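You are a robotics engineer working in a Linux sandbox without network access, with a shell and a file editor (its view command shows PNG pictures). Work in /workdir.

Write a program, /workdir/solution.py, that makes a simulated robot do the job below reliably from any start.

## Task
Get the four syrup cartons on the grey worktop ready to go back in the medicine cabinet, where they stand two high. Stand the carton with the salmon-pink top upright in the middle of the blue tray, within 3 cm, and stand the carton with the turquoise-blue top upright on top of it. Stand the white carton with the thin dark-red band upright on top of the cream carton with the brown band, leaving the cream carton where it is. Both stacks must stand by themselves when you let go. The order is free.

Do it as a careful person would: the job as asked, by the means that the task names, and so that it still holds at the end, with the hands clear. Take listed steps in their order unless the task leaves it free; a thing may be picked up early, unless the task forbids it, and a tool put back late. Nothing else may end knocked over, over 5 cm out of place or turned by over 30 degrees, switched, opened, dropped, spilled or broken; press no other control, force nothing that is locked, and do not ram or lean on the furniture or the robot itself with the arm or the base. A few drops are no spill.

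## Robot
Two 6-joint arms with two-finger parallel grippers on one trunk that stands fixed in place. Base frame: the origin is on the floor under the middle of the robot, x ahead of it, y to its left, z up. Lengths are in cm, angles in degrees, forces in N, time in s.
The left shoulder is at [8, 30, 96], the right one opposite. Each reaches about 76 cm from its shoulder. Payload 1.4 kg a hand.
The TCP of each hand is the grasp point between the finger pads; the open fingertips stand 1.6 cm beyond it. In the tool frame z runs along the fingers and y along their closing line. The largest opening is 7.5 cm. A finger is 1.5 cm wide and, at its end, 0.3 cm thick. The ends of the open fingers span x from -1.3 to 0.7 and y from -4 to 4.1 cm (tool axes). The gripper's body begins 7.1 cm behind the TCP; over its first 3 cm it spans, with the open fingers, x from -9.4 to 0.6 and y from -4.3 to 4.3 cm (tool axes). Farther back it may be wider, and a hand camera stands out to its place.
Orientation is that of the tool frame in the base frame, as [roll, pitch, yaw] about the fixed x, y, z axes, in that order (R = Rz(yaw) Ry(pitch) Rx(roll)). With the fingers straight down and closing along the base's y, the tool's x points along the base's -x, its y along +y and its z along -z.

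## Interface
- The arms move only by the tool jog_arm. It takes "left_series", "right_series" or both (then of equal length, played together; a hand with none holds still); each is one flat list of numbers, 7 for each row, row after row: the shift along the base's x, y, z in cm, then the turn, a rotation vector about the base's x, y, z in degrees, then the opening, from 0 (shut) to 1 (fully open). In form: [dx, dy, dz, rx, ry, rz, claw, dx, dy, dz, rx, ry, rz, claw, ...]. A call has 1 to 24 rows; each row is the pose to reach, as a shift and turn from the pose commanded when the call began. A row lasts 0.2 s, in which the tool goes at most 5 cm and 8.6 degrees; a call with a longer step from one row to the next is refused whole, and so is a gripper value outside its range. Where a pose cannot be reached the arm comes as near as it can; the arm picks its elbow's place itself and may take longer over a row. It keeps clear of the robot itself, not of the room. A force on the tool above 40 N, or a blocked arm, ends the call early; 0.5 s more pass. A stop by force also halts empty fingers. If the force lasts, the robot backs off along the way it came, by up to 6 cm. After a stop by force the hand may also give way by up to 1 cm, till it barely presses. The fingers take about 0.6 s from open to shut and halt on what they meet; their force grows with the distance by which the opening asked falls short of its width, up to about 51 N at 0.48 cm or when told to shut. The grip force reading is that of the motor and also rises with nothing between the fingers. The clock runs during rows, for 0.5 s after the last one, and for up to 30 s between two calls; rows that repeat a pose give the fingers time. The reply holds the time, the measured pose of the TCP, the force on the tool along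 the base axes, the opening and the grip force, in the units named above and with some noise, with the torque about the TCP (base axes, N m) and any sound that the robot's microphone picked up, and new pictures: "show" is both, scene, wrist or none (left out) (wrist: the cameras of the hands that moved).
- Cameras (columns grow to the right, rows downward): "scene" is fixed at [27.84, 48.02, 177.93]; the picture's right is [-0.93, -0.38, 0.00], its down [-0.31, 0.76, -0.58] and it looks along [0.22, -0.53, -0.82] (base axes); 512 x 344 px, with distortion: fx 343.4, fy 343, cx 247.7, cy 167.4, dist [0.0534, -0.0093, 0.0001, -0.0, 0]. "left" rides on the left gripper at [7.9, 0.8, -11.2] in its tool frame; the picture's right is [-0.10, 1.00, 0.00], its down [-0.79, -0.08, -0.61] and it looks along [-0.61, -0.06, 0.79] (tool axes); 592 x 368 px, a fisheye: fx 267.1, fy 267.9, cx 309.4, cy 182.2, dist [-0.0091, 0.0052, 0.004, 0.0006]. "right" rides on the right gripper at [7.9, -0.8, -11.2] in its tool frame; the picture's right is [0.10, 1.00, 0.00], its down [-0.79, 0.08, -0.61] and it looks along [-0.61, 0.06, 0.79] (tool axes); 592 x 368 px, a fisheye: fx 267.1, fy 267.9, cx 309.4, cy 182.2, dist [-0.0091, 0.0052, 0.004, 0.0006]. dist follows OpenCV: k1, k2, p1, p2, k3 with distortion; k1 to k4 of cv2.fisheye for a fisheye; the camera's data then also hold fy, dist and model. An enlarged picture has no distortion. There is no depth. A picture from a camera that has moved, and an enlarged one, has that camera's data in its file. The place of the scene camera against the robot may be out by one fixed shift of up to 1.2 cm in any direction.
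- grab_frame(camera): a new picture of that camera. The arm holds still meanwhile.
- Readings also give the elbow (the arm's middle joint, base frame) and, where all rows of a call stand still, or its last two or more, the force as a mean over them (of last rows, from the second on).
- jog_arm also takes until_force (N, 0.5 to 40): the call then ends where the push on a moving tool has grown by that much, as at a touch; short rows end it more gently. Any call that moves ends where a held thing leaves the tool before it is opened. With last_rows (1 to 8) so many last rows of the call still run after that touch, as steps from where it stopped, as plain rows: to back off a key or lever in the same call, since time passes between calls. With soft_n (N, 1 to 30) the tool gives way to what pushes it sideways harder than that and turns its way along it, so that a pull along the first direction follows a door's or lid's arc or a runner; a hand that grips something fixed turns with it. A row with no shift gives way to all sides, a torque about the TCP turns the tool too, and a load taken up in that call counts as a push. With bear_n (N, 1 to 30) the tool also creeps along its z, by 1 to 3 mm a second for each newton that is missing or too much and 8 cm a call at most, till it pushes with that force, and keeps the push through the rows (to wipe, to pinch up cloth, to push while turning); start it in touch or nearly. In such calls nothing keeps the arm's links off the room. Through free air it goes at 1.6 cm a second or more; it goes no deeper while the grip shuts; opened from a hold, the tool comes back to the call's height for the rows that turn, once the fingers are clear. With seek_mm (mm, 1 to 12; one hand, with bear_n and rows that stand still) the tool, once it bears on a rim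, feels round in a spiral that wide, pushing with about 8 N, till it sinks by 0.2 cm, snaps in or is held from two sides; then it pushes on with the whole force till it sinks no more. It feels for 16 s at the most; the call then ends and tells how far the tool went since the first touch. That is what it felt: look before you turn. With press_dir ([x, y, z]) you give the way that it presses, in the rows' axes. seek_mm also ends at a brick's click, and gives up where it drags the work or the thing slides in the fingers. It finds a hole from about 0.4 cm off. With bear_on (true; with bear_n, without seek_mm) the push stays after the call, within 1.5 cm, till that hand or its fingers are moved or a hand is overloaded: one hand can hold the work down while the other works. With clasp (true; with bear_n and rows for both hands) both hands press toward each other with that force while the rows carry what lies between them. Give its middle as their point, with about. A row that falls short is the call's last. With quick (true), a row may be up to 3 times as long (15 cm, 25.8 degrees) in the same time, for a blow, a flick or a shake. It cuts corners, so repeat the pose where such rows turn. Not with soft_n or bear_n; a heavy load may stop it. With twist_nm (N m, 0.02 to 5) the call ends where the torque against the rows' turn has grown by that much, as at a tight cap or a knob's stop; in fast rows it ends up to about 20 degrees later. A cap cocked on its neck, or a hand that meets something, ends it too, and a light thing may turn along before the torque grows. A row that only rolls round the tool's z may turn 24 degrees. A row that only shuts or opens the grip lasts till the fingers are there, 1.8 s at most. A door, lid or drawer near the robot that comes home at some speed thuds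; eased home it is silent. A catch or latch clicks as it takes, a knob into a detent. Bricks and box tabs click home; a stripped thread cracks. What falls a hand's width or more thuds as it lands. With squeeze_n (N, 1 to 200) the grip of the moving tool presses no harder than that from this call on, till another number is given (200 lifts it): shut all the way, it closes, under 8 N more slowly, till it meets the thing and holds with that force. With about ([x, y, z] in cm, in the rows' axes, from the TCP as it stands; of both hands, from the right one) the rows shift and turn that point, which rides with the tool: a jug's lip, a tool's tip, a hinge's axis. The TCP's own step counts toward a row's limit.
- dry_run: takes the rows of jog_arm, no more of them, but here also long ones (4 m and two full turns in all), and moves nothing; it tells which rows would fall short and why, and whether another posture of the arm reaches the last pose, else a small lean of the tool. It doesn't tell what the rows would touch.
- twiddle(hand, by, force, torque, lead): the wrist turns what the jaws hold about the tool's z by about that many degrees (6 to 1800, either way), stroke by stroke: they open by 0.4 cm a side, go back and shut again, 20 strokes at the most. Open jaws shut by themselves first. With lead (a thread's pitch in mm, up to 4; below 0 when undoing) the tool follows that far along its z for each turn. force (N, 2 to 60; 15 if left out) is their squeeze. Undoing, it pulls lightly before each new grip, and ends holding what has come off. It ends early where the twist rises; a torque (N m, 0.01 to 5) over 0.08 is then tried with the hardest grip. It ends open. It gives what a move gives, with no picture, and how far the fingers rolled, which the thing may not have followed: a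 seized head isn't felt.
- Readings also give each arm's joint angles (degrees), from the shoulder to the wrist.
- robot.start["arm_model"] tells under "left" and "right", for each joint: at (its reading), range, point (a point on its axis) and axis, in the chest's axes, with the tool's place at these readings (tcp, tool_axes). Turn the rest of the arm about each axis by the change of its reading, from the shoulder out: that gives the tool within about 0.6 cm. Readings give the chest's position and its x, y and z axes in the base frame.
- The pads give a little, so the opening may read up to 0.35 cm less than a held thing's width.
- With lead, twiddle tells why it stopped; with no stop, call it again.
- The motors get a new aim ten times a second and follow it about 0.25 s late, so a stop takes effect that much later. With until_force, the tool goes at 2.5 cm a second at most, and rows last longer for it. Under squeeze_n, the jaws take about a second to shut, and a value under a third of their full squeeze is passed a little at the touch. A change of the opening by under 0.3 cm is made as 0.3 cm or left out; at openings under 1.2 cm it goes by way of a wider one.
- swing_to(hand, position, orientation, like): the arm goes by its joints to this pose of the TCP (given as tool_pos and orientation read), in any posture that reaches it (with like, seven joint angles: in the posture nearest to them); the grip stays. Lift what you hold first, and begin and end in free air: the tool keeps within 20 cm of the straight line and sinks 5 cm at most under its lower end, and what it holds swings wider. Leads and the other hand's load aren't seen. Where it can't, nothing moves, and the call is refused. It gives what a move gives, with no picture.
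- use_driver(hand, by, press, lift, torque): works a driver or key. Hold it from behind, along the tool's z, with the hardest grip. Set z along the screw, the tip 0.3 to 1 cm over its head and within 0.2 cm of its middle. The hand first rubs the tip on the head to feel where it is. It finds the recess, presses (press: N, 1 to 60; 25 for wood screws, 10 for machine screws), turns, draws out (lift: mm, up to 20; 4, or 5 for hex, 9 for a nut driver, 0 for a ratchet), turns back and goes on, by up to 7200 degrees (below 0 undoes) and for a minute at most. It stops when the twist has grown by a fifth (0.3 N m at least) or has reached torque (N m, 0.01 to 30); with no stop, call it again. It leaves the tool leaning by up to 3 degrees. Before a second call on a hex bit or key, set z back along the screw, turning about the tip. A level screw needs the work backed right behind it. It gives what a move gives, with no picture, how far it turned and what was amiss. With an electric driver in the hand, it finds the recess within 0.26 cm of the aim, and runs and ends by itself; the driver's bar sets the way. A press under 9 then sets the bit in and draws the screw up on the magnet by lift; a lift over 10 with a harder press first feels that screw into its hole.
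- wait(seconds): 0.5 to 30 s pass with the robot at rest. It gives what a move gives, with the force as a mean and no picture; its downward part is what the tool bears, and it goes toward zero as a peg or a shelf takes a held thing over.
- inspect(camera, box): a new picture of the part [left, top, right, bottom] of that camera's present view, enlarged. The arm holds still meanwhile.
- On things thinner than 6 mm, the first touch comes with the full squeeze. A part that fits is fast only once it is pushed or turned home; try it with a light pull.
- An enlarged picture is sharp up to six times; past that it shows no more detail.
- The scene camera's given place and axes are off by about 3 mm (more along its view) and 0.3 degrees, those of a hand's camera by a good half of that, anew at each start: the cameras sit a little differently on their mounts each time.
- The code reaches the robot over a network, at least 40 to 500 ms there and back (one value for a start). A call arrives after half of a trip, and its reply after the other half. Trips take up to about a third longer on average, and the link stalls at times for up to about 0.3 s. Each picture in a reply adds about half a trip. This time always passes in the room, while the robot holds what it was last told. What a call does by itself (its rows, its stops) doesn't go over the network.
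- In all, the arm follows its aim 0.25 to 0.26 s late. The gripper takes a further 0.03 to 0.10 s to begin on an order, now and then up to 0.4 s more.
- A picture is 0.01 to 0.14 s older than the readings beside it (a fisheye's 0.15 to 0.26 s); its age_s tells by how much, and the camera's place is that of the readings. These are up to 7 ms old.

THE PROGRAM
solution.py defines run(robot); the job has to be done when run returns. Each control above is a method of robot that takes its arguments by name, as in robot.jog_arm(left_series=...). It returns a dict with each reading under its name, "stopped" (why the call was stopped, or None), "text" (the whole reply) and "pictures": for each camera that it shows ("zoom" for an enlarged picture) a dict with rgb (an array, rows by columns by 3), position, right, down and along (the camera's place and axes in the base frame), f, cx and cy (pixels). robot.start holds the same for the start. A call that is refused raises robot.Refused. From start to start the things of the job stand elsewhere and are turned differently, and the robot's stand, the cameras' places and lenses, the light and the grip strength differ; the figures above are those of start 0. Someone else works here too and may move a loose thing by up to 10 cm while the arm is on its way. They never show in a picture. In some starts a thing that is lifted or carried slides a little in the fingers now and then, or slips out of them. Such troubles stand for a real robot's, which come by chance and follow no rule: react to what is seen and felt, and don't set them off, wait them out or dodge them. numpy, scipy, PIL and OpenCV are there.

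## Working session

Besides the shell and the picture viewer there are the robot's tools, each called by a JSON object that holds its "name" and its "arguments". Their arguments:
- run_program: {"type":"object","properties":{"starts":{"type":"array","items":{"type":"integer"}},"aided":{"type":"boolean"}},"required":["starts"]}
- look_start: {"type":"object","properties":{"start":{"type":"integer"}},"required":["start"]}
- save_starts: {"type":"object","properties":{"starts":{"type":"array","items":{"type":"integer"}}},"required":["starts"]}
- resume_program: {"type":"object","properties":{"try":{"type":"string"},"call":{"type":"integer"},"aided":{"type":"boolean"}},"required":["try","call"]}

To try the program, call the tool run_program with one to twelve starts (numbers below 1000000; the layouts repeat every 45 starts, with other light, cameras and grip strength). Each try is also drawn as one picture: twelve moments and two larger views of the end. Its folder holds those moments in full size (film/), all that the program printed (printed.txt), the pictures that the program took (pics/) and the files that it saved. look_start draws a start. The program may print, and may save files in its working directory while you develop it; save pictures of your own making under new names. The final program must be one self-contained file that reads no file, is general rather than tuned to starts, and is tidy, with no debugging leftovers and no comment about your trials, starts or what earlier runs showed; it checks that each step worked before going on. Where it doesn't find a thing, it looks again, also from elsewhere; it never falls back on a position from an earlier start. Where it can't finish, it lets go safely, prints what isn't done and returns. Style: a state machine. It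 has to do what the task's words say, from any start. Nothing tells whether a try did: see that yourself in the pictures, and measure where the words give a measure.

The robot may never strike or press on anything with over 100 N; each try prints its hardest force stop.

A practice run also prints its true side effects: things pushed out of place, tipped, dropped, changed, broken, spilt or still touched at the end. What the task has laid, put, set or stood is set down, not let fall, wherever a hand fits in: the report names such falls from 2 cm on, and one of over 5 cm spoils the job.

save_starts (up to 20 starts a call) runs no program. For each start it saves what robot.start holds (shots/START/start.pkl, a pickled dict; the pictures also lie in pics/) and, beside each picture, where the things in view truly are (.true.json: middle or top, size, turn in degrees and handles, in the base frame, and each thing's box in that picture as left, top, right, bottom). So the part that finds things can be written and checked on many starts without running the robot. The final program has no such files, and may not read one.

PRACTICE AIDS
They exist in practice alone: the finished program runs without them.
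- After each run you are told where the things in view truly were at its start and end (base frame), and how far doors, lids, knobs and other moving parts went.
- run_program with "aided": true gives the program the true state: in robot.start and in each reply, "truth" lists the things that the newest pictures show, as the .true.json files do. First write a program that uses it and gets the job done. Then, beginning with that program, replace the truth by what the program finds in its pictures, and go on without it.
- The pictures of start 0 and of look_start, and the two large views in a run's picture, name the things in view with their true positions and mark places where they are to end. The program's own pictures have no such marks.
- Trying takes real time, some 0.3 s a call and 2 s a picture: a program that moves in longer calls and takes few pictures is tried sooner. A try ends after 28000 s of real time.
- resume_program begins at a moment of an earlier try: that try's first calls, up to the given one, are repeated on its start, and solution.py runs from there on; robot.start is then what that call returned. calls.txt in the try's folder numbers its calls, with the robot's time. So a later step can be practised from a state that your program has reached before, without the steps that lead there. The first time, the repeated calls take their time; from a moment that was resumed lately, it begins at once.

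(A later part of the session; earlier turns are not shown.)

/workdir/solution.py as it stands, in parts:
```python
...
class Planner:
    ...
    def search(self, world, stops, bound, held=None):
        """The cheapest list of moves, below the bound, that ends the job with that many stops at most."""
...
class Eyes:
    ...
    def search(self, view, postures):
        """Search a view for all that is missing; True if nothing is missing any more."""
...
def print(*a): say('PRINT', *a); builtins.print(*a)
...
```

{"name": "run_program", "arguments": {"starts": [224,239,227,15,30,12,33,43,18,4,41,32], "aided": true}}

```text
start 224: the program ran to its end; ended at 344 s after 198 calls; force stops 0; side effects: none; picture: runs/030_start224/film.png
truly, at the start (base frame, cm): vitamin C syrup carton middle [47.8, -16.0, 92.7], turned -159.0 degrees; blue stock tray top [75.4, -7.5, 87.3], turned -90.0 degrees; multivitamin carton middle [45.0, -22.9, 92.5], turned 177.0 degrees; allergy syrup carton middle [56.3, 12.7, 92.3], turned -93.0 degrees; cough syrup carton middle [45.9, -1.2, 92.3], turned 38.0 degrees; top supply chest drawer middle [64.2, -10.0, 74.4], slid to 0.0 (shut 0.0, open 44.5)
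truly, at the end (base frame, cm): vitamin C syrup carton middle [74.1, -8.0, 93.1], turned -174.0 degrees; blue stock tray top [75.4, -7.5, 87.3], turned -90.0 degrees; multivitamin carton middle [74.0, -8.1, 104.3], turned -162.0 degrees; allergy syrup carton middle [45.8, -1.3, 103.0], turned -142.0 degrees; cough syrup carton middle [45.9, -1.2, 92.3], turned 38.0 degrees
truly, parts that move: top supply chest drawer slides from 0 (shut) to 445 (open) mm: 0 at the start, 0 to 0 on the way, 0 at the end; second supply chest drawer slides from 0 (shut) to 445 (open) mm: 0 at the start, 0 to 0 on the way, 0 at the end
SHIFT turquoise [-7.59  1.53] False
Setback: no longer in place: turquoise.
SHIFT turquoise [-5.52 -7.58] False
Setback: no longer in place: turquoise.
Both stacks stand.

start 239: the program ran to its end; ended at 299 s after 169 calls; force stops 0; side effects: none; picture: runs/030_start239/film.png
truly, at the start (base frame, cm): vitamin C syrup carton middle [52.8, -31.9, 92.7], turned -140.0 degrees; blue stock tray top [71.0, -15.1, 87.3], turned 17.0 degrees; multivitamin carton middle [44.4, -27.0, 92.5], turned 178.0 degrees; allergy syrup carton middle [52.2, 12.9, 92.3], turned -43.0 degrees; cough syrup carton middle [49.5, -13.4, 92.3], turned -25.0 degrees; blue stock tray middle [71.0, -15.1, 89.5], turned 17.0 degrees; top supply chest drawer middle [64.2, -5.0, 74.4], slid to 0.0 (shut 0.0, open 44.5)
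truly, at the end (base frame, cm): vitamin C syrup carton middle [71.5, -14.8, 93.1], turned -167.0 degrees; blue stock tray top [71.0, -15.1, 87.3], turned 16.0 degrees; multivitamin carton middle [72.0, -14.7, 104.3], turned -167.0 degrees; allergy syrup carton middle [49.8, -13.6, 103.0], turned -26.0 degrees; cough syrup carton middle [49.5, -13.4, 92.3], turned -25.0 degrees
truly, parts that move: top supply chest drawer slides from 0 (shut) to 445 (open) mm: 0 at the start, 0 to 0 on the way, 0 at the end; second supply chest drawer slides from 0 (shut) to 445 (open) mm: 0 at the start, 0 to 0 on the way, 0 at the end
SHIFT turquoise [0.18 5.89] False
Setback: no longer in place: turquoise.
SHIFT turquoise [-6.50 -4.41] False
Setback: no longer in place: turquoise.
Both stacks stand.

start 227: the program ran to its end; ended at 434 s after 297 calls; force stops 0; side effects: none; picture: runs/030_start227/film.png
truly, at the start (base frame, cm): vitamin C syrup carton middle [54.4, -8.5, 92.7], turned -132.0 degrees; blue stock tray top [76.9, 2.3, 87.3], turned 21.0 degrees; multivitamin carton middle [65.7, -21.8, 92.5], turned -180.0 degrees; allergy syrup carton middle [55.0, 13.0, 92.3], turned -69.0 degrees; cough syrup carton middle [56.9, 5.6, 92.3], turned -79.0 degrees; top supply chest drawer middle [74.2, -5.0, 74.4], slid to 0.0 (shut 0.0, open 44.5)
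truly, at the end (base frame, cm): vitamin C syrup carton middle [75.3, 2.2, 93.1], turned -155.0 degrees; blue stock tray top [76.9, 2.3, 87.3], turned 21.0 degrees; multivitamin carton middle [75.3, 2.0, 104.3], turned -155.0 degrees; allergy syrup carton middle [57.2, 5.5, 103.0], turned -168.0 degrees; cough syrup carton middle [56.9, 5.6, 92.3], turned -79.0 degrees
truly, parts that move: top supply chest drawer slides from 0 (shut) to 445 (open) mm: 0 at the start, 0 to 0 on the way, 0 at the end; second supply chest drawer slides from 0 (shut) to 445 (open) mm: 0 at the start, 0 to 0 on the way, 0 at the end
Setback: the left arm stopped: stopped in row 7 (left hand): the held thing left the tool; the commanded pose is now the measured one.
SHIFT white [-6.11 -4.78] False
Setback: no longer in place: white.
SHIFT turquoise [-4.38  0.02] False
Setback: no longer in place: turquoise.
Both stacks stand.

start 15: the program ran to its end; ended at 242 s after 183 calls; force stops 0; side effects: none; picture: runs/030_start15/film.png
truly, at the start (base frame, cm): vitamin C syrup carton middle [48.9, -13.5, 92.7], turned 84.0 degrees; blue stock tray top [81.1, -9.0, 87.3], turned -59.0 degrees; multivitamin carton middle [51.3, -33.2, 92.5], turned 172.0 degrees; allergy syrup carton middle [61.8, 15.3, 92.3], turned 29.0 degrees; cough syrup carton middle [49.2, 1.1, 92.3], turned -36.0 degrees
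truly, at the end (base frame, cm): vitamin C syrup carton middle [78.6, -9.5, 93.1], turned 106.0 degrees; blue stock tray top [81.1, -9.0, 87.3], turned -59.0 degrees; multivitamin carton middle [78.4, -9.4, 104.3], turned -164.0 degrees; allergy syrup carton middle [49.7, 0.8, 103.0], turned -35.0 degrees; cough syrup carton middle [49.2, 1.1, 92.3], turned -36.0 degrees
truly, parts that move: top supply chest drawer slides from 0 (shut) to 445 (open) mm: 0 at the start, 0 to 0 on the way, 0 at the end; second supply chest drawer slides from 0 (shut) to 445 (open) mm: 0 at the start, 0 to 0 on the way, 0 at the end
SHIFT white [-2.62  4.95] False
Setback: no longer in place: white.
Setback: the left arm stopped: stopped in row 7 (left hand): the held thing left the tool; the commanded pose is now the measured one.
SHIFT turquoise [-1.83  8.51] False
Setback: no longer in place: turquoise.
Both stacks stand.

start 30: the program ran to its end; ended at 240 s after 158 calls; force stops 0; side effects: none; picture: runs/030_start30/film.png
truly, at the start (base frame, cm): vitamin C syrup carton middle [50.7, -2.3, 92.7], turned -5.0 degrees; blue stock tray top [79.9, 6.2, 87.3], turned 154.0 degrees; multivitamin carton middle [53.1, -13.9, 92.5], turned 37.0 degrees; allergy syrup carton middle [52.9, 19.7, 92.3], turned 155.0 degrees; cough syrup carton middle [44.7, 12.8, 92.3], turned -33.0 degrees; top supply chest drawer middle [64.2, -5.0, 74.4], slid to 0.0 (shut 0.0, open 44.5); second supply chest drawer middle [64.2, -5.0, 60.9], slid to 0.0 (shut 0.0, open 44.5)
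truly, at the end (base frame, cm): vitamin C syrup carton middle [78.4, 6.7, 93.1], turned -18.0 degrees; blue stock tray top [79.9, 6.2, 87.3], turned 154.0 degrees; multivitamin carton middle [78.3, 7.0, 104.3], turned 72.0 degrees; allergy syrup carton middle [44.8, 12.8, 103.0], turned 146.0 degrees; cough syrup carton middle [44.7, 12.8, 92.3], turned -33.0 degrees
truly, parts that move: top supply chest drawer slides from 0 (shut) to 445 (open) mm: 0 at the start, 0 to 0 on the way, 0 at the end; second supply chest drawer slides from 0 (shut) to 445 (open) mm: 0 at the start, 0 to 0 on the way, 0 at the end
SHIFT tray [-6.65  5.20] True
Setback: no longer in place: tray.
SHIFT white [ 3.89 -7.98] True
Setback: no longer in place: white.
Both stacks stand.

start 12: the program ran to its end; ended at 451 s after 218 calls; force stops 0; side effects: none; picture: runs/030_start12/film.png
truly, at the start (base frame, cm): vitamin C syrup carton middle [52.6, 2.4, 92.7], turned 30.0 degrees; blue stock tray top [79.6, 6.1, 87.3], turned -180.0 degrees; multivitamin carton middle [50.6, -12.7, 92.5], turned -89.0 degrees; allergy syrup carton middle [54.3, 12.5, 92.3], turned 15.0 degrees; cough syrup carton middle [44.4, 1.1, 92.3], turned 90.0 degrees; top supply chest drawer middle [64.2, -5.0, 74.4], slid to 0.0 (shut 0.0, open 44.5); second supply chest drawer middle [64.2, -5.0, 60.9], slid to 0.0 (shut 0.0, open 44.5)
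truly, at the end (base frame, cm): vitamin C syrup carton middle [77.9, 6.8, 93.1], turned 72.0 degrees; blue stock tray top [79.6, 6.1, 87.3], turned -180.0 degrees; multivitamin carton middle [77.6, 7.0, 104.3], turned -108.0 degrees; allergy syrup carton middle [44.6, 1.1, 103.0], turned 0.0 degrees; cough syrup carton middle [44.4, 1.1, 92.3], turned 90.0 degrees
truly, parts that move: top supply chest drawer slides from 0 (shut) to 445 (open) mm: 0 at the start, 0 to 0 on the way, 0 at the end; second supply chest drawer slides from 0 (shut) to 445 (open) mm: 0 at the start, 0 to 0 on the way, 0 at the end
SHIFT cream [-4.93  0.39] True
Setback: no longer in place: cream.
SHIFT tray [-2.28 -6.56] True
Setback: no longer in place: tray.
Setback: the left arm stopped: stopped in row 6 (left hand): the held thing left the tool; the commanded pose is now the measured one.
Both stacks stand.

start 33: the program ran to its end; ended at 405 s after 290 calls; force stops 0; side effects: none; picture: runs/030_start33/film.png
truly, at the start (base frame, cm): vitamin C syrup carton middle [55.1, -1.4, 92.7], turned -47.0 degrees; blue stock tray top [81.1, -11.5, 87.3], turned 163.0 degrees; multivitamin carton middle [56.0, -17.9, 92.5], turned 24.0 degrees; allergy syrup carton middle [49.5, 15.6, 92.3], turned 69.0 degrees; cough syrup carton middle [45.2, -1.2, 92.3], turned -116.0 degrees; top supply chest drawer middle [64.2, -5.0, 74.4], slid to 0.0 (shut 0.0, open 44.5); second supply chest drawer middle [64.2, -5.0, 60.9], slid to 0.0 (shut 0.0, open 44.5)
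truly, at the end (base frame, cm): vitamin C syrup carton middle [79.4, -11.9, 93.1], turned -76.0 degrees; blue stock tray top [81.1, -11.5, 87.3], turned 163.0 degrees; multivitamin carton middle [79.1, -11.8, 104.3], turned 14.0 degrees; allergy syrup carton middle [45.5, -1.4, 103.0], turned 64.0 degrees; cough syrup carton middle [45.2, -1.2, 92.3], turned -116.0 degrees
truly, parts that move: top supply chest drawer slides from 0 (shut) to 445 (open) mm: 0 at the start, 0 to 0 on the way, 0 at the end; second supply chest drawer slides from 0 (shut) to 445 (open) mm: 0 at the start, 0 to 0 on the way, 0 at the end
Setback: the left arm stopped: stopped in row 5 (left hand): the held thing left the tool; the commanded pose is now the measured one.
SHIFT cream [-2.60 -8.61] True
Setback: no longer in place: cream.
SHIFT cream [-1.84 -2.42] True
Setback: no longer in place: cream.
Setback: the right arm stopped: stopped in row 7 (right hand): the held thing left the tool; the commanded pose is now the measured one.
Setback: the pink carton has slipped out.
Setback: the right arm stopped: stopped in row 8 (right hand): the held thing left the tool; the commanded pose is now the measured one.
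Both stacks stand.

start 43: the program ran to its end; ended at 240 s after 164 calls; force stops 0; side effects: none; picture: runs/030_start43/film.png
truly, at the start (base frame, cm): vitamin C syrup carton middle [53.8, -18.6, 92.7], turned 48.0 degrees; blue stock tray top [78.1, -2.7, 87.3], turned 66.0 degrees; multivitamin carton middle [48.4, -25.9, 92.5], turned -161.0 degrees; allergy syrup carton middle [53.9, 12.6, 92.3], turned -151.0 degrees; cough syrup carton middle [49.0, -6.3, 92.3], turned 139.0 degrees; top supply chest drawer middle [64.2, -5.0, 74.4], slid to 0.0 (shut 0.0, open 44.5)
truly, at the end (base frame, cm): vitamin C syrup carton middle [76.7, -3.6, 93.1], turned 122.0 degrees; blue stock tray top [78.1, -2.7, 87.3], turned 66.0 degrees; multivitamin carton middle [76.3, -3.5, 104.3], turned -159.0 degrees; allergy syrup carton middle [49.2, -6.4, 103.0], turned -132.0 degrees; cough syrup carton middle [49.0, -6.3, 92.3], turned 139.0 degrees
truly, parts that move: top supply chest drawer slides from 0 (shut) to 445 (open) mm: 0 at the start, 0 to 0 on the way, 0 at the end; second supply chest drawer slides from 0 (shut) to 445 (open) mm: 0 at the start, 0 to 0 on the way, 0 at the end
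SHIFT white [-4.32  4.04] False
Setback: no longer in place: white.
SHIFT white [ 1.29 -9.00] False
Setback: no longer in place: white.
Both stacks stand.

start 18: the program ran to its end; ended at 257 s after 235 calls; force stops 0; side effects: none; picture: runs/030_start18/film.png
truly, at the start (base frame, cm): vitamin C syrup carton middle [49.3, -18.0, 92.7], turned 126.0 degrees; blue stock tray top [80.4, -10.0, 87.3], turned 180.0 degrees; multivitamin carton middle [75.2, -29.8, 92.5], turned 87.0 degrees; allergy syrup carton middle [51.6, -1.8, 92.3], turned 16.0 degrees; cough syrup carton middle [62.8, 2.3, 92.3], turned -139.0 degrees; top supply chest drawer middle [59.2, -10.0, 74.4], slid to 0.0 (shut 0.0, open 44.5); second supply chest drawer middle [59.2, -10.0, 60.9], slid to 0.0 (shut 0.0, open 44.5)
truly, at the end (base frame, cm): vitamin C syrup carton middle [78.6, -10.5, 93.1], turned 105.0 degrees; blue stock tray top [80.4, -10.0, 87.3], turned 180.0 degrees; multivitamin carton middle [78.0, -10.5, 104.3], turned 105.0 degrees; allergy syrup carton middle [63.0, 2.3, 103.0], turned 41.0 degrees; cough syrup carton middle [62.8, 2.3, 92.3], turned -139.0 degrees
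truly, parts that move: top supply chest drawer slides from 0 (shut) to 445 (open) mm: 0 at the start, 0 to 0 on the way, 0 at the end; second supply chest drawer slides from 0 (shut) to 445 (open) mm: 0 at the start, 0 to 0 on the way, 0 at the end
SHIFT turquoise [-8.77 -4.55] False
Setback: no longer in place: turquoise.
SHIFT turquoise [-2.79 -7.68] False
Setback: no longer in place: turquoise.
Setback: the right arm stopped: stopped in row 6 (right hand): the held thing left the tool; the commanded pose is now the measured one.
Both stacks stand.

start 4: the program ran to its end; ended at 216 s after 161 calls; force stops 0; side effects: none; picture: runs/030_start4/film.png
truly, at the start (base frame, cm): vitamin C syrup carton middle [50.7, -9.7, 92.7], turned -164.0 degrees; blue stock tray top [77.6, -2.0, 87.3], turned 101.0 degrees; multivitamin carton middle [56.8, -30.3, 92.5], turned -76.0 degrees; allergy syrup carton middle [53.3, 9.6, 92.3], turned 150.0 degrees; cough syrup carton middle [53.9, -0.2, 92.3], turned -1.0 degrees; top supply chest drawer middle [69.2, -10.0, 74.4], slid to 0.0 (shut 0.0, open 44.5)
truly, at the end (base frame, cm): vitamin C syrup carton middle [76.2, -2.4, 93.1], turned -171.0 degrees; blue stock tray top [77.6, -2.0, 87.3], turned 101.0 degrees; multivitamin carton middle [76.2, -2.5, 104.3], turned -69.0 degrees; allergy syrup carton middle [53.8, -0.3, 103.0], turned 179.0 degrees; cough syrup carton middle [53.9, -0.2, 92.3], turned -1.0 degrees
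truly, parts that move: top supply chest drawer slides from 0 (shut) to 445 (open) mm: 0 at the start, 0 to 0 on the way, 0 at the end; second supply chest drawer slides from 0 (shut) to 445 (open) mm: 0 at the start, 0 to 0 on the way, 0 at the end
SHIFT tray [-1.93  3.43] True
Setback: no longer in place: tray.
SHIFT cream [-9.73 -0.10] True
Setback: no longer in place: cream.
Both stacks stand.

start 41: the program ran to its end; ended at 369 s after 204 calls; force stops 0; side effects: none; picture: runs/030_start41/film.png
truly, at the start (base frame, cm): vitamin C syrup carton middle [52.2, -24.7, 92.7], turned -71.0 degrees; blue stock tray top [79.7, -8.7, 87.3], turned -45.0 degrees; multivitamin carton middle [45.2, -31.1, 92.5], turned -152.0 degrees; allergy syrup carton middle [47.7, 12.1, 92.3], turned -48.0 degrees; cough syrup carton middle [46.7, -6.1, 92.3], turned -14.0 degrees; top supply chest drawer middle [64.2, -5.0, 74.4], slid to 0.0 (shut 0.0, open 44.5)
truly, at the end (base frame, cm): vitamin C syrup carton middle [78.5, -9.0, 93.1], turned -99.0 degrees; blue stock tray top [79.7, -8.7, 87.3], turned -45.0 degrees; multivitamin carton middle [78.3, -9.1, 104.3], turned -164.0 degrees; allergy syrup carton middle [47.0, -6.3, 103.0], turned -14.0 degrees; cough syrup carton middle [46.7, -6.1, 92.3], turned -14.0 degrees
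truly, parts that move: top supply chest drawer slides from 0 (shut) to 445 (open) mm: 0 at the start, 0 to 0 on the way, 0 at the end; second supply chest drawer slides from 0 (shut) to 445 (open) mm: 0 at the start, 0 to 0 on the way, 0 at the end
SHIFT pink [-6.82 -4.87] False
Setback: no longer in place: pink.
SHIFT pink [-2.91  3.84] False
Setback: no longer in place: pink.
Both stacks stand.

start 32: the program ran to its end; ended at 274 s after 179 calls; force stops 0; side effects: none; picture: runs/030_start32/film.png
truly, at the start (base frame, cm): vitamin C syrup carton middle [42.2, -9.4, 92.7], turned 178.0 degrees; blue stock tray top [67.1, -7.1, 87.3], turned 130.0 degrees; multivitamin carton middle [40.2, -26.5, 92.5], turned -159.0 degrees; allergy syrup carton middle [41.6, 17.0, 92.3], turned 79.0 degrees; cough syrup carton middle [40.2, 10.6, 92.3], turned -179.0 degrees; top supply chest drawer middle [59.2, -5.0, 74.4], slid to 0.0 (shut 0.0, open 44.5); blue stock tray middle [67.1, -7.1, 89.5], turned 130.0 degrees
truly, at the end (base frame, cm): vitamin C syrup carton middle [67.7, -7.0, 93.1], turned -160.0 degrees; blue stock tray top [67.2, -7.1, 87.3], turned 129.0 degrees; multivitamin carton middle [68.2, -6.8, 104.3], turned -160.0 degrees; allergy syrup carton middle [40.4, 10.7, 103.0], turned 86.0 degrees; cough syrup carton middle [40.2, 10.6, 92.3], turned -180.0 degrees
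truly, parts that move: top supply chest drawer slides from 0 (shut) to 445 (open) mm: 0 at the start, 0 to 0 on the way, 0 at the end; second supply chest drawer slides from 0 (shut) to 445 (open) mm: 0 at the start, 0 to 0 on the way, 0 at the end
SHIFT cream [-4.20  0.20] True
Setback: the right arm stopped: stopped in row 6 (right hand): the held thing left the tool; the commanded pose is now the measured one.
SHIFT white [-0.58  3.56] True
Setback: no longer in place: white.
Both stacks stand.
```

```bash
cd /workdir/dev; python build.py final; cat build.py; python - <<'E'
import ast,collections,re
src=open('/workdir/solution.py').read(); t=ast.parse(src)
used=collections.Counter()
for n in ast.walk(t):
    if isinstance(n,ast.Name) and isinstance(n.ctx,ast.Load): used[n.id]+=1
    if isinstance(n,ast.Attribute) and isinstance(n.ctx,ast.Load): used[n.attr]+=1
for n in ast.walk(t):
    if isinstance(n,(ast.FunctionDef,ast.ClassDef)) and not used[n.name] and not n.name.startswith('__'): print('unused def',n.name)
    if isinstance(n,(ast.Import,ast.ImportFrom)):
        for a in n.names:
            if not used[a.asname or a.name]: print('unused import',a.name)
    if isinstance(n,ast.Name) and isinstance(n.ctx,ast.Store) and not used[n.id] and n.id!='_': print('unused name',n.id,n.lineno)
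    if isinstance(n,ast.Attribute) and isinstance(n.ctx,ast.Store) and not used[n.attr]: print('unused attr',n.attr,n.lineno)
    if isinstance(n,ast.FunctionDef):
        loads={m.id for m in ast.walk(n) if isinstance(m,ast.Name) and isinstance(m.ctx,ast.Load)}
        for a in n.args.args:
            if a.arg not in loads and a.arg!='self': print('unused arg',n.name,a.arg)
        for m in ast.walk(n):
            if isinstance(m,ast.Name) and isinstance(m.ctx,ast.Store) and m.id not in loads and m.id!='_': print('unused local',n.name,m.id)
L=src.split('\n'); print(len(L),len(src),[i for i,l in enumerate(L) if len(l)>120])
print([l for l in L if re.search(r'truth|open\(|pickle|start \d|debug|trial',l) and ' ' in l])
print(sum(1 for l in L if re.fullmatch(r'[A-Za-z0-9+/=]{40,}',l)),'lines of sheet')
E
grep -n '^[A-Za-z0-9+/=]\{60,\}$' ../solution.py | sed -n '1p;$p' | cut -c1-30; sed -n '228,250p' ../solution.py | cut -c1-120
```

```text
1724 lines
import sys,glob,base64,textwrap,os
def source():
    s=''.join(open(f).read() for f in sorted(glob.glob('/workdir/src/[a-z]_*.py')))
    b=base64.b64encode(open('/workdir/dev/atlas.webp','rb').read()).decode()
    return s.replace('@@ATLAS@@','\n'.join(textwrap.wrap(b,116)))
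if __name__=='__main__':
    s=source(); open('/workdir/dev/sol.py','w').write(s)
    if len(sys.argv)>1:
        for f in sys.argv[1:]:
            if f!='final': s+='\n\n'+open('/workdir/dev/'+f).read()
        open('/workdir/solution.py','w').write(s)
    print(s.count('\n'),'lines')
1725 93539 []
[]
163 lines of sheet
242:UklGRmg3AABXRUJQVlA4IFw3AA
404:DNjuwioPQG4erVnPAQQwAAV6AB
    """Centres and radii of spheres that cover the hand and the arm, for tool poses."""
    hand = hand_spheres(side, opening)
    shoulder, elbow, end, _ = np.moveaxis(links(side, inverse(side, pose)[0]), -2, 0)
    chain = [a + t * (b - a) for a, b in ((end, elbow), (elbow, shoulder)) for t in np.arange(5) / 5]
    radii = np.r_[hand[:, 3], np.tile([4.5, 3.6, 3.6, 3.6, 4], 2)]
    return np.concatenate([apply(pose, hand[:, :3]), np.stack(chain, -2)], -2), radii


# ---------------------------------------------------------------- vision

TEXELS = 12
FIELD = np.array([[27.0, -58.0], [96.0, 36.0]])
RANDOM = np.random.default_rng(0)
PRINT_SHEET = """
UklGRmg3AABXRUJQVlA4IFw3AABw3QCdASpgA4QAPlUkj0UjoiElK7KL4KAKiWVukeL1hLd+33LJ6t/pPQRwX/vOgw1z/g+pfqxeVwhZ4xchHj6/9PJp
kkmBivgJKTzUv8z4zPT3nbut39R7+e/9TmH55fm6flvRj/vvHj9YeoTNMuL/D/ye87lv3d/G/MDx0dyJmu9v4nyDef/OL/yfWx/aP8N7C/+L6NX9Y9FH
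7hft37vf+5/ar4D/7fpsP+r7UvoJfuR13H90wIX0w+Y/73xD89n0vRmz19sGqV35/0/zQ9nf/D4f/K/UR9q/7/0NPv+4l1b/S+gR7VfYfA8/2/SDkA/4
/hXexewR5N/+35nTgsOToK6P4PmV1uxtoup7qlPAiX8NR+Jbd+yoKgTfLLchOlEncaDEycRf3731Xlz3p23sahRYKq/k34HEcDNVHyf/S7JWURNgLpAz
IctR4jBs9R8W6Lse3WVFjAeDG3I1OOvR4CIFUDk0HfvzBZU6UQgC+EaUamVtnHBEKfeSyrGxDqWVmwTGjV15cQalNzSgUPlkrw8sC0GsCWLXcQde9+47
ukYydCNn+cXLGm0svUJA7xCENa6TsqFl9k6EFJGwW5mVB8oBCZ53qiIfPt3kHgcuSvWn+S5K3/K9me06W63ORJz6hKw08hsfi4u+37nlGM6JoON6DXnV
fxCHKgo6+2jkdDU1Doeep1ZBXGXfq8gw6kRPYj7JdTda6VvJJXPKwFzTyYIRlt6MokwO254qhRsVLBaMS8f4nFC9Qk4fZHYw00usQjGH3w3fhYx/3LMs
eb0Xgg6XMpkyASwIOvSgRTFrjMclRFbHubq6ApP92eUq3oxU8ky+K67zbYVZ0uG9obRq637bYQfmL00k1JrG671IiJihqjukeePA98td86T8Tbz9PnZ1
FR9h7ZoAV4B0dEMsGt99hJ/9slmZFkDuwbDjtVvWxsyvD58MdH9xik4MnR7Nt/VfmCs3zOzOYEAXRSwnlM5C+Nl/MyLBtmnzht0OfB3Btz3YJdAInGax
```

{"name": "run_program", "arguments": {"starts": [1000,1001,1002,1003,1004,1005,1006,1007,1008,1009,1010,1011]}}

```text
start 1000: the program ran to its end; ended at 224 s after 141 calls; force stops 0; side effects: none; picture: runs/031_start1000/film.png
truly, at the start (base frame, cm): vitamin C syrup carton middle [46.7, -16.5, 92.7], turned -40.0 degrees; blue stock tray top [66.9, -0.4, 87.3], turned 15.0 degrees; multivitamin carton middle [45.9, -25.9, 92.5], turned -20.0 degrees; allergy syrup carton middle [49.2, 12.1, 92.3], turned 29.0 degrees; cough syrup carton middle [45.8, 3.4, 92.3], turned 68.0 degrees; blue stock tray middle [66.9, -0.4, 89.5], turned 15.0 degrees; top supply chest drawer middle [64.2, -5.0, 74.4], slid to 0.0 (shut 0.0, open 44.5)
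truly, at the end (base frame, cm): vitamin C syrup carton middle [67.5, -0.5, 93.1], turned 25.0 degrees; blue stock tray top [66.9, -0.4, 87.3], turned 15.0 degrees; multivitamin carton middle [67.7, -0.1, 104.3], turned 24.0 degrees; allergy syrup carton middle [45.7, 3.2, 103.0], turned 68.0 degrees; cough syrup carton middle [45.8, 3.4, 92.3], turned 68.0 degrees
truly, parts that move: top supply chest drawer slides from 0 (shut) to 445 (open) mm: 0 at the start, 0 to 0 on the way, 0 at the end; second supply chest drawer slides from 0 (shut) to 445 (open) mm: 0 at the start, 0 to 0 on the way, 0 at the end
Both stacks stand.

start 1001: the program ran to its end; ended at 436 s after 271 calls; force stops 0; side effects: none; picture: runs/031_start1001/film.png
truly, at the start (base frame, cm): vitamin C syrup carton middle [52.8, -21.9, 92.7], turned -138.0 degrees; blue stock tray top [78.7, 6.4, 87.3], turned 171.0 degrees; multivitamin carton middle [53.1, -32.2, 92.5], turned 24.0 degrees; allergy syrup carton middle [60.7, 21.0, 92.3], turned 54.0 degrees; cough syrup carton middle [49.1, -6.9, 92.3], turned -113.0 degrees; top supply chest drawer middle [64.2, -5.0, 74.4], slid to 0.0 (shut 0.0, open 44.5); second supply chest drawer middle [64.2, -5.0, 60.9], slid to 0.0 (shut 0.0, open 44.5)
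truly, at the end (base frame, cm): vitamin C syrup carton middle [77.1, 6.5, 93.1], turned -108.0 degrees; multivitamin carton middle [76.7, 6.7, 104.3], turned 72.0 degrees; allergy syrup carton middle [49.2, -7.0, 103.0], turned -23.0 degrees; cough syrup carton middle [49.1, -6.9, 92.3], turned -113.0 degrees
truly, parts that move: top supply chest drawer slides from 0 (shut) to 445 (open) mm: 0 at the start, 0 to 0 on the way, 0 at the end; second supply chest drawer slides from 0 (shut) to 445 (open) mm: 0 at the start, 0 to 0 on the way, 0 at the end
Setback: the left arm stopped: stopped in row 9 (left hand): the held thing left the tool; the commanded pose is now the measured one.
Both stacks stand.

start 1002: the program ran to its end; ended at 300 s after 182 calls; force stops 0; side effects: none; picture: runs/031_start1002/film.png
truly, at the start (base frame, cm): vitamin C syrup carton middle [52.6, 2.4, 92.7], turned 30.0 degrees; blue stock tray top [79.6, 6.1, 87.3], turned -180.0 degrees; multivitamin carton middle [50.6, -12.7, 92.5], turned -89.0 degrees; allergy syrup carton middle [54.3, 12.5, 92.3], turned 15.0 degrees; cough syrup carton middle [44.4, 1.1, 92.3], turned 90.0 degrees; top supply chest drawer middle [64.2, -5.0, 74.4], slid to 0.0 (shut 0.0, open 44.5); second supply chest drawer middle [64.2, -5.0, 60.9], slid to 0.0 (shut 0.0, open 44.5)
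truly, at the end (base frame, cm): vitamin C syrup carton middle [78.0, 6.8, 93.1], turned 72.0 degrees; multivitamin carton middle [77.8, 6.8, 104.3], turned -107.0 degrees; allergy syrup carton middle [44.6, 1.1, 103.0], turned 1.0 degrees; cough syrup carton middle [44.4, 1.1, 92.3], turned 90.0 degrees
truly, parts that move: top supply chest drawer slides from 0 (shut) to 445 (open) mm: 0 at the start, 0 to 0 on the way, 0 at the end; second supply chest drawer slides from 0 (shut) to 445 (open) mm: 0 at the start, 0 to 0 on the way, 0 at the end
Both stacks stand.

start 1003: the program ran to its end; ended at 190 s after 142 calls; force stops 0; side effects: none; picture: runs/031_start1003/film.png
truly, at the start (base frame, cm): vitamin C syrup carton middle [52.5, -17.4, 92.7], turned -99.0 degrees; blue stock tray top [73.2, -7.5, 87.3], turned -179.0 degrees; multivitamin carton middle [47.2, -25.1, 92.5], turned -67.0 degrees; allergy syrup carton middle [68.0, 18.8, 92.3], turned -18.0 degrees; cough syrup carton middle [58.4, 2.7, 92.3], turned -15.0 degrees; top supply chest drawer middle [54.2, -5.0, 74.4], slid to 0.0 (shut 0.0, open 44.5); second supply chest drawer middle [54.2, -5.0, 60.9], slid to 0.0 (shut 0.0, open 44.5)
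truly, at the end (base frame, cm): vitamin C syrup carton middle [73.3, -7.9, 93.1], turned -72.0 degrees; blue stock tray top [73.2, -7.5, 87.3], turned -179.0 degrees; multivitamin carton middle [73.7, -7.6, 104.3], turned -72.0 degrees; allergy syrup carton middle [58.5, 2.5, 103.0], turned -15.0 degrees; cough syrup carton middle [58.4, 2.7, 92.3], turned -15.0 degrees
truly, parts that move: top supply chest drawer slides from 0 (shut) to 445 (open) mm: 0 at the start, 0 to 0 on the way, 0 at the end; second supply chest drawer slides from 0 (shut) to 445 (open) mm: 0 at the start, 0 to 0 on the way, 0 at the end
Both stacks stand.

start 1004: the program ran to its end; ended at 203 s after 142 calls; force stops 0; side effects: none; picture: runs/031_start1004/film.png
truly, at the start (base frame, cm): vitamin C syrup carton middle [52.8, -31.9, 92.7], turned -140.0 degrees; blue stock tray top [71.0, -15.1, 87.3], turned 17.0 degrees; multivitamin carton middle [44.4, -27.0, 92.5], turned 178.0 degrees; allergy syrup carton middle [52.2, 12.9, 92.3], turned -43.0 degrees; cough syrup carton middle [49.5, -13.4, 92.3], turned -25.0 degrees; blue stock tray middle [71.0, -15.1, 89.5], turned 17.0 degrees; top supply chest drawer middle [64.2, -5.0, 74.4], slid to 0.0 (shut 0.0, open 44.5)
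truly, at the end (base frame, cm): vitamin C syrup carton middle [71.4, -14.9, 93.1], turned -167.0 degrees; blue stock tray top [71.0, -15.1, 87.3], turned 16.0 degrees; multivitamin carton middle [71.5, -14.9, 104.3], turned -167.0 degrees; allergy syrup carton middle [49.9, -13.7, 103.0], turned -26.0 degrees; cough syrup carton middle [49.5, -13.4, 92.3], turned -25.0 degrees
truly, parts that move: top supply chest drawer slides from 0 (shut) to 445 (open) mm: 0 at the start, 0 to 0 on the way, 0 at the end; second supply chest drawer slides from 0 (shut) to 445 (open) mm: 0 at the start, 0 to 0 on the way, 0 at the end
Both stacks stand.

start 1005: the program ran to its end; ended at 295 s after 164 calls; force stops 0; side effects: none; picture: runs/031_start1005/film.png
truly, at the start (base frame, cm): vitamin C syrup carton middle [48.9, -13.5, 92.7], turned 84.0 degrees; blue stock tray top [81.1, -9.0, 87.3], turned -59.0 degrees; multivitamin carton middle [51.3, -33.2, 92.5], turned 172.0 degrees; allergy syrup carton middle [61.8, 15.3, 92.3], turned 29.0 degrees; cough syrup carton middle [49.2, 1.1, 92.3], turned -36.0 degrees
truly, at the end (base frame, cm): vitamin C syrup carton middle [79.3, -9.8, 93.1], turned 118.0 degrees; blue stock tray top [81.1, -9.0, 87.3], turned -59.0 degrees; multivitamin carton middle [79.1, -9.6, 104.3], turned -164.0 degrees; allergy syrup carton middle [49.5, 0.7, 103.0], turned 53.0 degrees; cough syrup carton middle [49.2, 1.1, 92.3], turned -36.0 degrees
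truly, parts that move: top supply chest drawer slides from 0 (shut) to 445 (open) mm: 0 at the start, 0 to 0 on the way, 0 at the end; second supply chest drawer slides from 0 (shut) to 445 (open) mm: 0 at the start, 0 to 0 on the way, 0 at the end
Setback: the left arm stopped: stopped in row 6 (left hand): the held thing left the tool; the commanded pose is now the measured one.
Both stacks stand.

start 1006: the program ran to its end; ended at 226 s after 141 calls; force stops 0; side effects: none; picture: runs/031_start1006/film.png
truly, at the start (base frame, cm): vitamin C syrup carton middle [47.5, -6.4, 92.7], turned -86.0 degrees; blue stock tray top [71.4, -8.0, 87.3], turned 180.0 degrees; multivitamin carton middle [47.8, -14.3, 92.5], turned -15.0 degrees; allergy syrup carton middle [49.8, 15.0, 92.3], turned 105.0 degrees; cough syrup carton middle [45.2, 1.4, 92.3], turned 32.0 degrees; top supply chest drawer middle [54.2, -5.0, 74.4], slid to 0.0 (shut 0.0, open 44.5); second supply chest drawer middle [54.2, -5.0, 60.9], slid to 0.0 (shut 0.0, open 44.5)
truly, at the end (base frame, cm): vitamin C syrup carton middle [71.5, -7.7, 93.1], turned -161.0 degrees; blue stock tray top [71.4, -8.0, 87.3], turned 180.0 degrees; multivitamin carton middle [71.9, -7.8, 104.3], turned 19.0 degrees; allergy syrup carton middle [45.6, 1.5, 103.0], turned 122.0 degrees; cough syrup carton middle [45.2, 1.4, 92.3], turned 32.0 degrees
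truly, parts that move: top supply chest drawer slides from 0 (shut) to 445 (open) mm: 0 at the start, 0 to 0 on the way, 0 at the end; second supply chest drawer slides from 0 (shut) to 445 (open) mm: 0 at the start, 0 to 0 on the way, 0 at the end
Both stacks stand.

start 1007: the program ran to its end; ended at 234 s after 140 calls; force stops 0; side effects: none; picture: runs/031_start1007/film.png
truly, at the start (base frame, cm): vitamin C syrup carton middle [51.9, -3.2, 92.7], turned 14.0 degrees; blue stock tray top [75.0, -6.4, 87.3], turned 31.0 degrees; multivitamin carton middle [54.2, -25.1, 92.5], turned 21.0 degrees; allergy syrup carton middle [48.7, 19.5, 92.3], turned -87.0 degrees; cough syrup carton middle [50.5, 6.3, 92.3], turned -3.0 degrees; top supply chest drawer middle [69.2, -5.0, 74.4], slid to 0.0 (shut 0.0, open 44.5); blue stock tray middle [75.0, -6.4, 89.5], turned 31.0 degrees
truly, at the end (base frame, cm): vitamin C syrup carton middle [74.0, -6.4, 93.1], turned 18.0 degrees; blue stock tray top [75.0, -6.4, 87.3], turned 31.0 degrees; multivitamin carton middle [73.6, -6.5, 104.3], turned 19.0 degrees; allergy syrup carton middle [50.6, 6.2, 103.0], turned -93.0 degrees; cough syrup carton middle [50.5, 6.3, 92.3], turned -3.0 degrees
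truly, parts that move: top supply chest drawer slides from 0 (shut) to 445 (open) mm: 0 at the start, 0 to 0 on the way, 0 at the end; second supply chest drawer slides from 0 (shut) to 445 (open) mm: 0 at the start, 0 to 0 on the way, 0 at the end
Both stacks stand.

start 1008: the program ran to its end; ended at 215 s after 160 calls; force stops 0; side effects: none; picture: runs/031_start1008/film.png
truly, at the start (base frame, cm): vitamin C syrup carton middle [49.3, -18.0, 92.7], turned 126.0 degrees; blue stock tray top [80.4, -10.0, 87.3], turned 180.0 degrees; multivitamin carton middle [75.2, -29.8, 92.5], turned 87.0 degrees; allergy syrup carton middle [51.6, -1.8, 92.3], turned 16.0 degrees; cough syrup carton middle [62.8, 2.3, 92.3], turned -139.0 degrees; top supply chest drawer middle [59.2, -10.0, 74.4], slid to 0.0 (shut 0.0, open 44.5); second supply chest drawer middle [59.2, -10.0, 60.9], slid to 0.0 (shut 0.0, open 44.5)
truly, at the end (base frame, cm): vitamin C syrup carton middle [78.8, -10.1, 93.1], turned 105.0 degrees; blue stock tray top [80.4, -10.0, 87.3], turned 180.0 degrees; multivitamin carton middle [78.5, -10.1, 104.3], turned 105.0 degrees; allergy syrup carton middle [62.9, 2.3, 103.0], turned 41.0 degrees; cough syrup carton middle [62.8, 2.3, 92.3], turned -139.0 degrees
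truly, parts that move: top supply chest drawer slides from 0 (shut) to 445 (open) mm: 0 at the start, 0 to 0 on the way, 0 at the end; second supply chest drawer slides from 0 (shut) to 445 (open) mm: 0 at the start, 0 to 0 on the way, 0 at the end
Both stacks stand.

start 1009: the program ran to its end; ended at 195 s after 142 calls; force stops 0; side effects: none; picture: runs/031_start1009/film.png
truly, at the start (base frame, cm): vitamin C syrup carton middle [45.0, -17.8, 92.7], turned -147.0 degrees; blue stock tray top [74.2, -0.7, 87.3], turned -148.0 degrees; multivitamin carton middle [50.6, -29.0, 92.5], turned 43.0 degrees; allergy syrup carton middle [52.8, 12.2, 92.3], turned 60.0 degrees; cough syrup carton middle [44.5, -2.4, 92.3], turned -94.0 degrees; top supply chest drawer middle [64.2, -5.0, 74.4], slid to 0.0 (shut 0.0, open 44.5)
truly, at the end (base frame, cm): vitamin C syrup carton middle [73.3, -1.1, 93.1], turned -157.0 degrees; blue stock tray top [74.3, -0.7, 87.3], turned -148.0 degrees; multivitamin carton middle [73.2, -1.0, 104.3], turned 65.0 degrees; allergy syrup carton middle [44.6, -2.4, 103.0], turned 85.0 degrees; cough syrup carton middle [44.5, -2.4, 92.3], turned -95.0 degrees
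truly, parts that move: top supply chest drawer slides from 0 (shut) to 445 (open) mm: 0 at the start, 0 to 0 on the way, 0 at the end; second supply chest drawer slides from 0 (shut) to 445 (open) mm: 0 at the start, 0 to 0 on the way, 0 at the end
Both stacks stand.

start 1010: the program ran to its end; ended at 210 s after 98 calls; force stops 0; side effects: vitc tipped; vitc was dropped, not set down; vitamin C syrup carton was let fall 14 cm into its place; picture: runs/031_start1010/film.png
truly, at the start (base frame, cm): vitamin C syrup carton middle [44.9, -13.2, 92.7], turned -146.0 degrees; blue stock tray top [71.3, -12.5, 87.3], turned 176.0 degrees; multivitamin carton middle [55.1, -17.2, 92.5], turned -109.0 degrees; allergy syrup carton middle [62.8, 11.6, 92.3], turned -101.0 degrees; cough syrup carton middle [53.6, -10.3, 92.3], turned -2.0 degrees; blue stock tray middle [71.3, -12.5, 89.5], turned 176.0 degrees; top supply chest drawer middle [64.2, -5.0, 74.4], slid to 0.0 (shut 0.0, open 44.5); second supply chest drawer middle [64.2, -5.0, 60.9], slid to 0.0 (shut 0.0, open 44.5)
truly, at the end (base frame, cm): vitamin C syrup carton middle [70.8, -10.0, 89.6], turned -108.0 degrees; multivitamin carton middle [55.1, -17.2, 92.5], turned -109.0 degrees; allergy syrup carton middle [53.1, -10.5, 103.0], turned -94.0 degrees; cough syrup carton middle [53.6, -10.3, 92.3], turned -2.0 degrees
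truly, parts that move: top supply chest drawer slides from 0 (shut) to 445 (open) mm: 0 at the start, 0 to 0 on the way, 0 at the end; second supply chest drawer slides from 0 (shut) to 445 (open) mm: 0 at the start, 0 to 0 on the way, 0 at the end
Setback: the right arm stopped: stopped in row 12 (right hand): the held thing left the tool; the commanded pose is now the measured one.
There is no way to go on.
Not done: pink on tray, turquoise on pink.

start 1011: the program ran to its end; ended at 192 s after 143 calls; force stops 0; side effects: none; picture: runs/031_start1011/film.png
truly, at the start (base frame, cm): vitamin C syrup carton middle [53.3, -12.3, 92.7], turned 9.0 degrees; blue stock tray top [77.1, -12.6, 87.3], turned 91.0 degrees; multivitamin carton middle [60.7, -30.8, 92.5], turned -54.0 degrees; allergy syrup carton middle [61.2, 18.3, 92.3], turned 161.0 degrees; cough syrup carton middle [52.1, -3.5, 92.3], turned -148.0 degrees; top supply chest drawer middle [69.2, -5.0, 74.4], slid to 0.0 (shut 0.0, open 44.5); blue stock tray middle [77.1, -12.6, 89.5], turned 91.0 degrees
truly, at the end (base frame, cm): vitamin C syrup carton middle [76.8, -12.8, 93.1], turned 13.0 degrees; blue stock tray top [77.1, -12.6, 87.3], turned 91.0 degrees; multivitamin carton middle [76.5, -12.7, 104.3], turned -76.0 degrees; allergy syrup carton middle [52.3, -3.5, 103.0], turned 122.0 degrees; cough syrup carton middle [52.1, -3.5, 92.3], turned -148.0 degrees
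truly, parts that move: top supply chest drawer slides from 0 (shut) to 445 (open) mm: 0 at the start, 0 to 0 on the way, 0 at the end; second supply chest drawer slides from 0 (shut) to 445 (open) mm: 0 at the start, 0 to 0 on the way, 0 at the end
Both stacks stand.
```

View /workdir/runs/031_start1010/film.png

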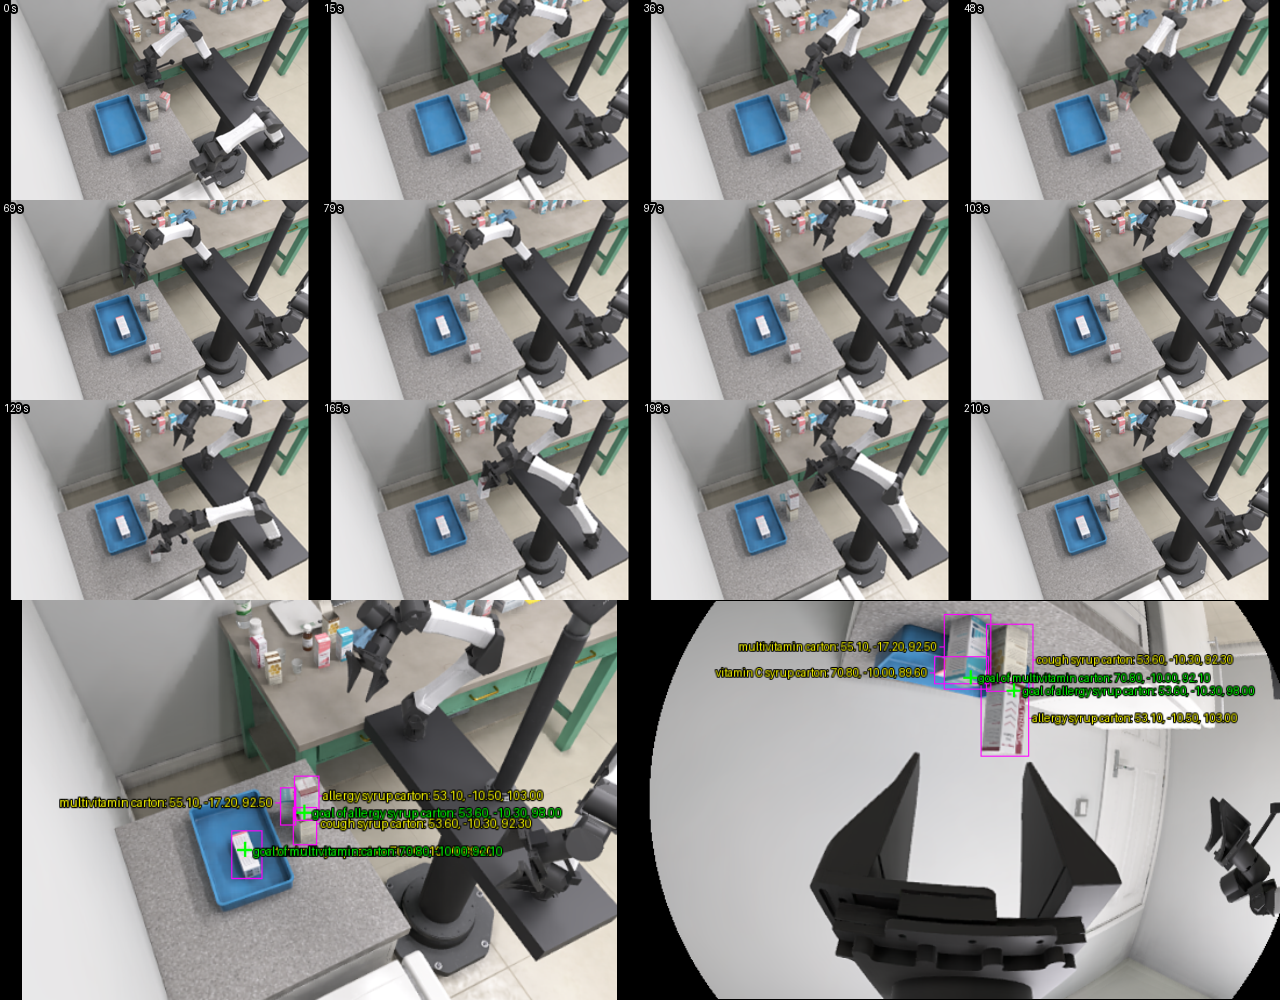

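```bash
cd /workdir; cp solution.py dev/final_v1.py; tail -32 runs/031_start1010/calls.txt | cut -c1-170; cat dev/t_lie.py
```

```text
67 133.8 s grab_frame
68 137.8 s jog_arm
69 140.0 s jog_arm
70 142.4 s jog_arm
71 142.8 s grab_frame
72 165.3 s jog_arm
73 165.8 s grab_frame
74 166.7 s inspect
75 168.0 s inspect
76 168.9 s inspect
77 172.4 s jog_arm
78 174.0 s jog_arm
79 175.6 s jog_arm
80 177.2 s jog_arm
81 178.8 s jog_arm
82 180.3 s jog_arm
83 181.9 s jog_arm
84 183.6 s jog_arm
85 185.2 s jog_arm
86 186.7 s jog_arm
87 187.3 s grab_frame
88 188.2 s inspect
89 189.3 s inspect
90 190.2 s inspect
91 192.8 s jog_arm
92 193.3 s grab_frame
93 197.8 s jog_arm
94 198.3 s grab_frame
95 199.4 s inspect
96 200.2 s inspect
97 206.0 s jog_arm
98 210.1 s jog_arm
from t_search import *
rng=np.random.default_rng(int(sys.argv[1])); ok=0; N=0
for s in range(int(sys.argv[1]),45,2):
    W=truth_world(load(s)[1]); P=Planner(known_worktop(W),dict.fromkeys(SIDES,0.))
    name=['pink','turquoise','white'][s%3]; goal=W['cream' if name=='white' else 'tray']
    while 1:
        xy=W[name][:2,3]+rng.uniform(0.1,1)*(goal[:2,3]-W[name][:2,3])+rng.normal(0,3,2); T=frame([*xy,0])@spin(2,rng.uniform(0,360))@rested(spin(1,90),name,87)
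        if gap(apply(T,lattice(HALF[name],6)),0,solids(W,name),0)>0.2: break
    W[name]=T; out=[]; t0=time.time(); intray=support_of(W,T)
    side=nearest_side(T[:3,3]); d=T[:2,3]-arm_base(side)[:2]; phi=(np.degrees(np.arctan2(T[1,2],T[0,2])-np.arctan2(d[1],d[0]))+180)%360-180
    for k in range(4):
        ms=P.plan(W,None)
        if not ms: out.append('FAIL'); break
        m=ms[0]; out.append(f"{m.side[0]} c{m.cost:.0f} {m.target[:2,3].round()}"); W=m.outcome(W)
        if not lies(W[name]): ok+=1; break
    N+=1; print(s,name[:2],xy.round(),f'r{np.linalg.norm(d):.0f} phi{phi:.0f}',intray or '',out,f'{time.time()-t0:.0f}s',flush=True)
print(ok,N)
```

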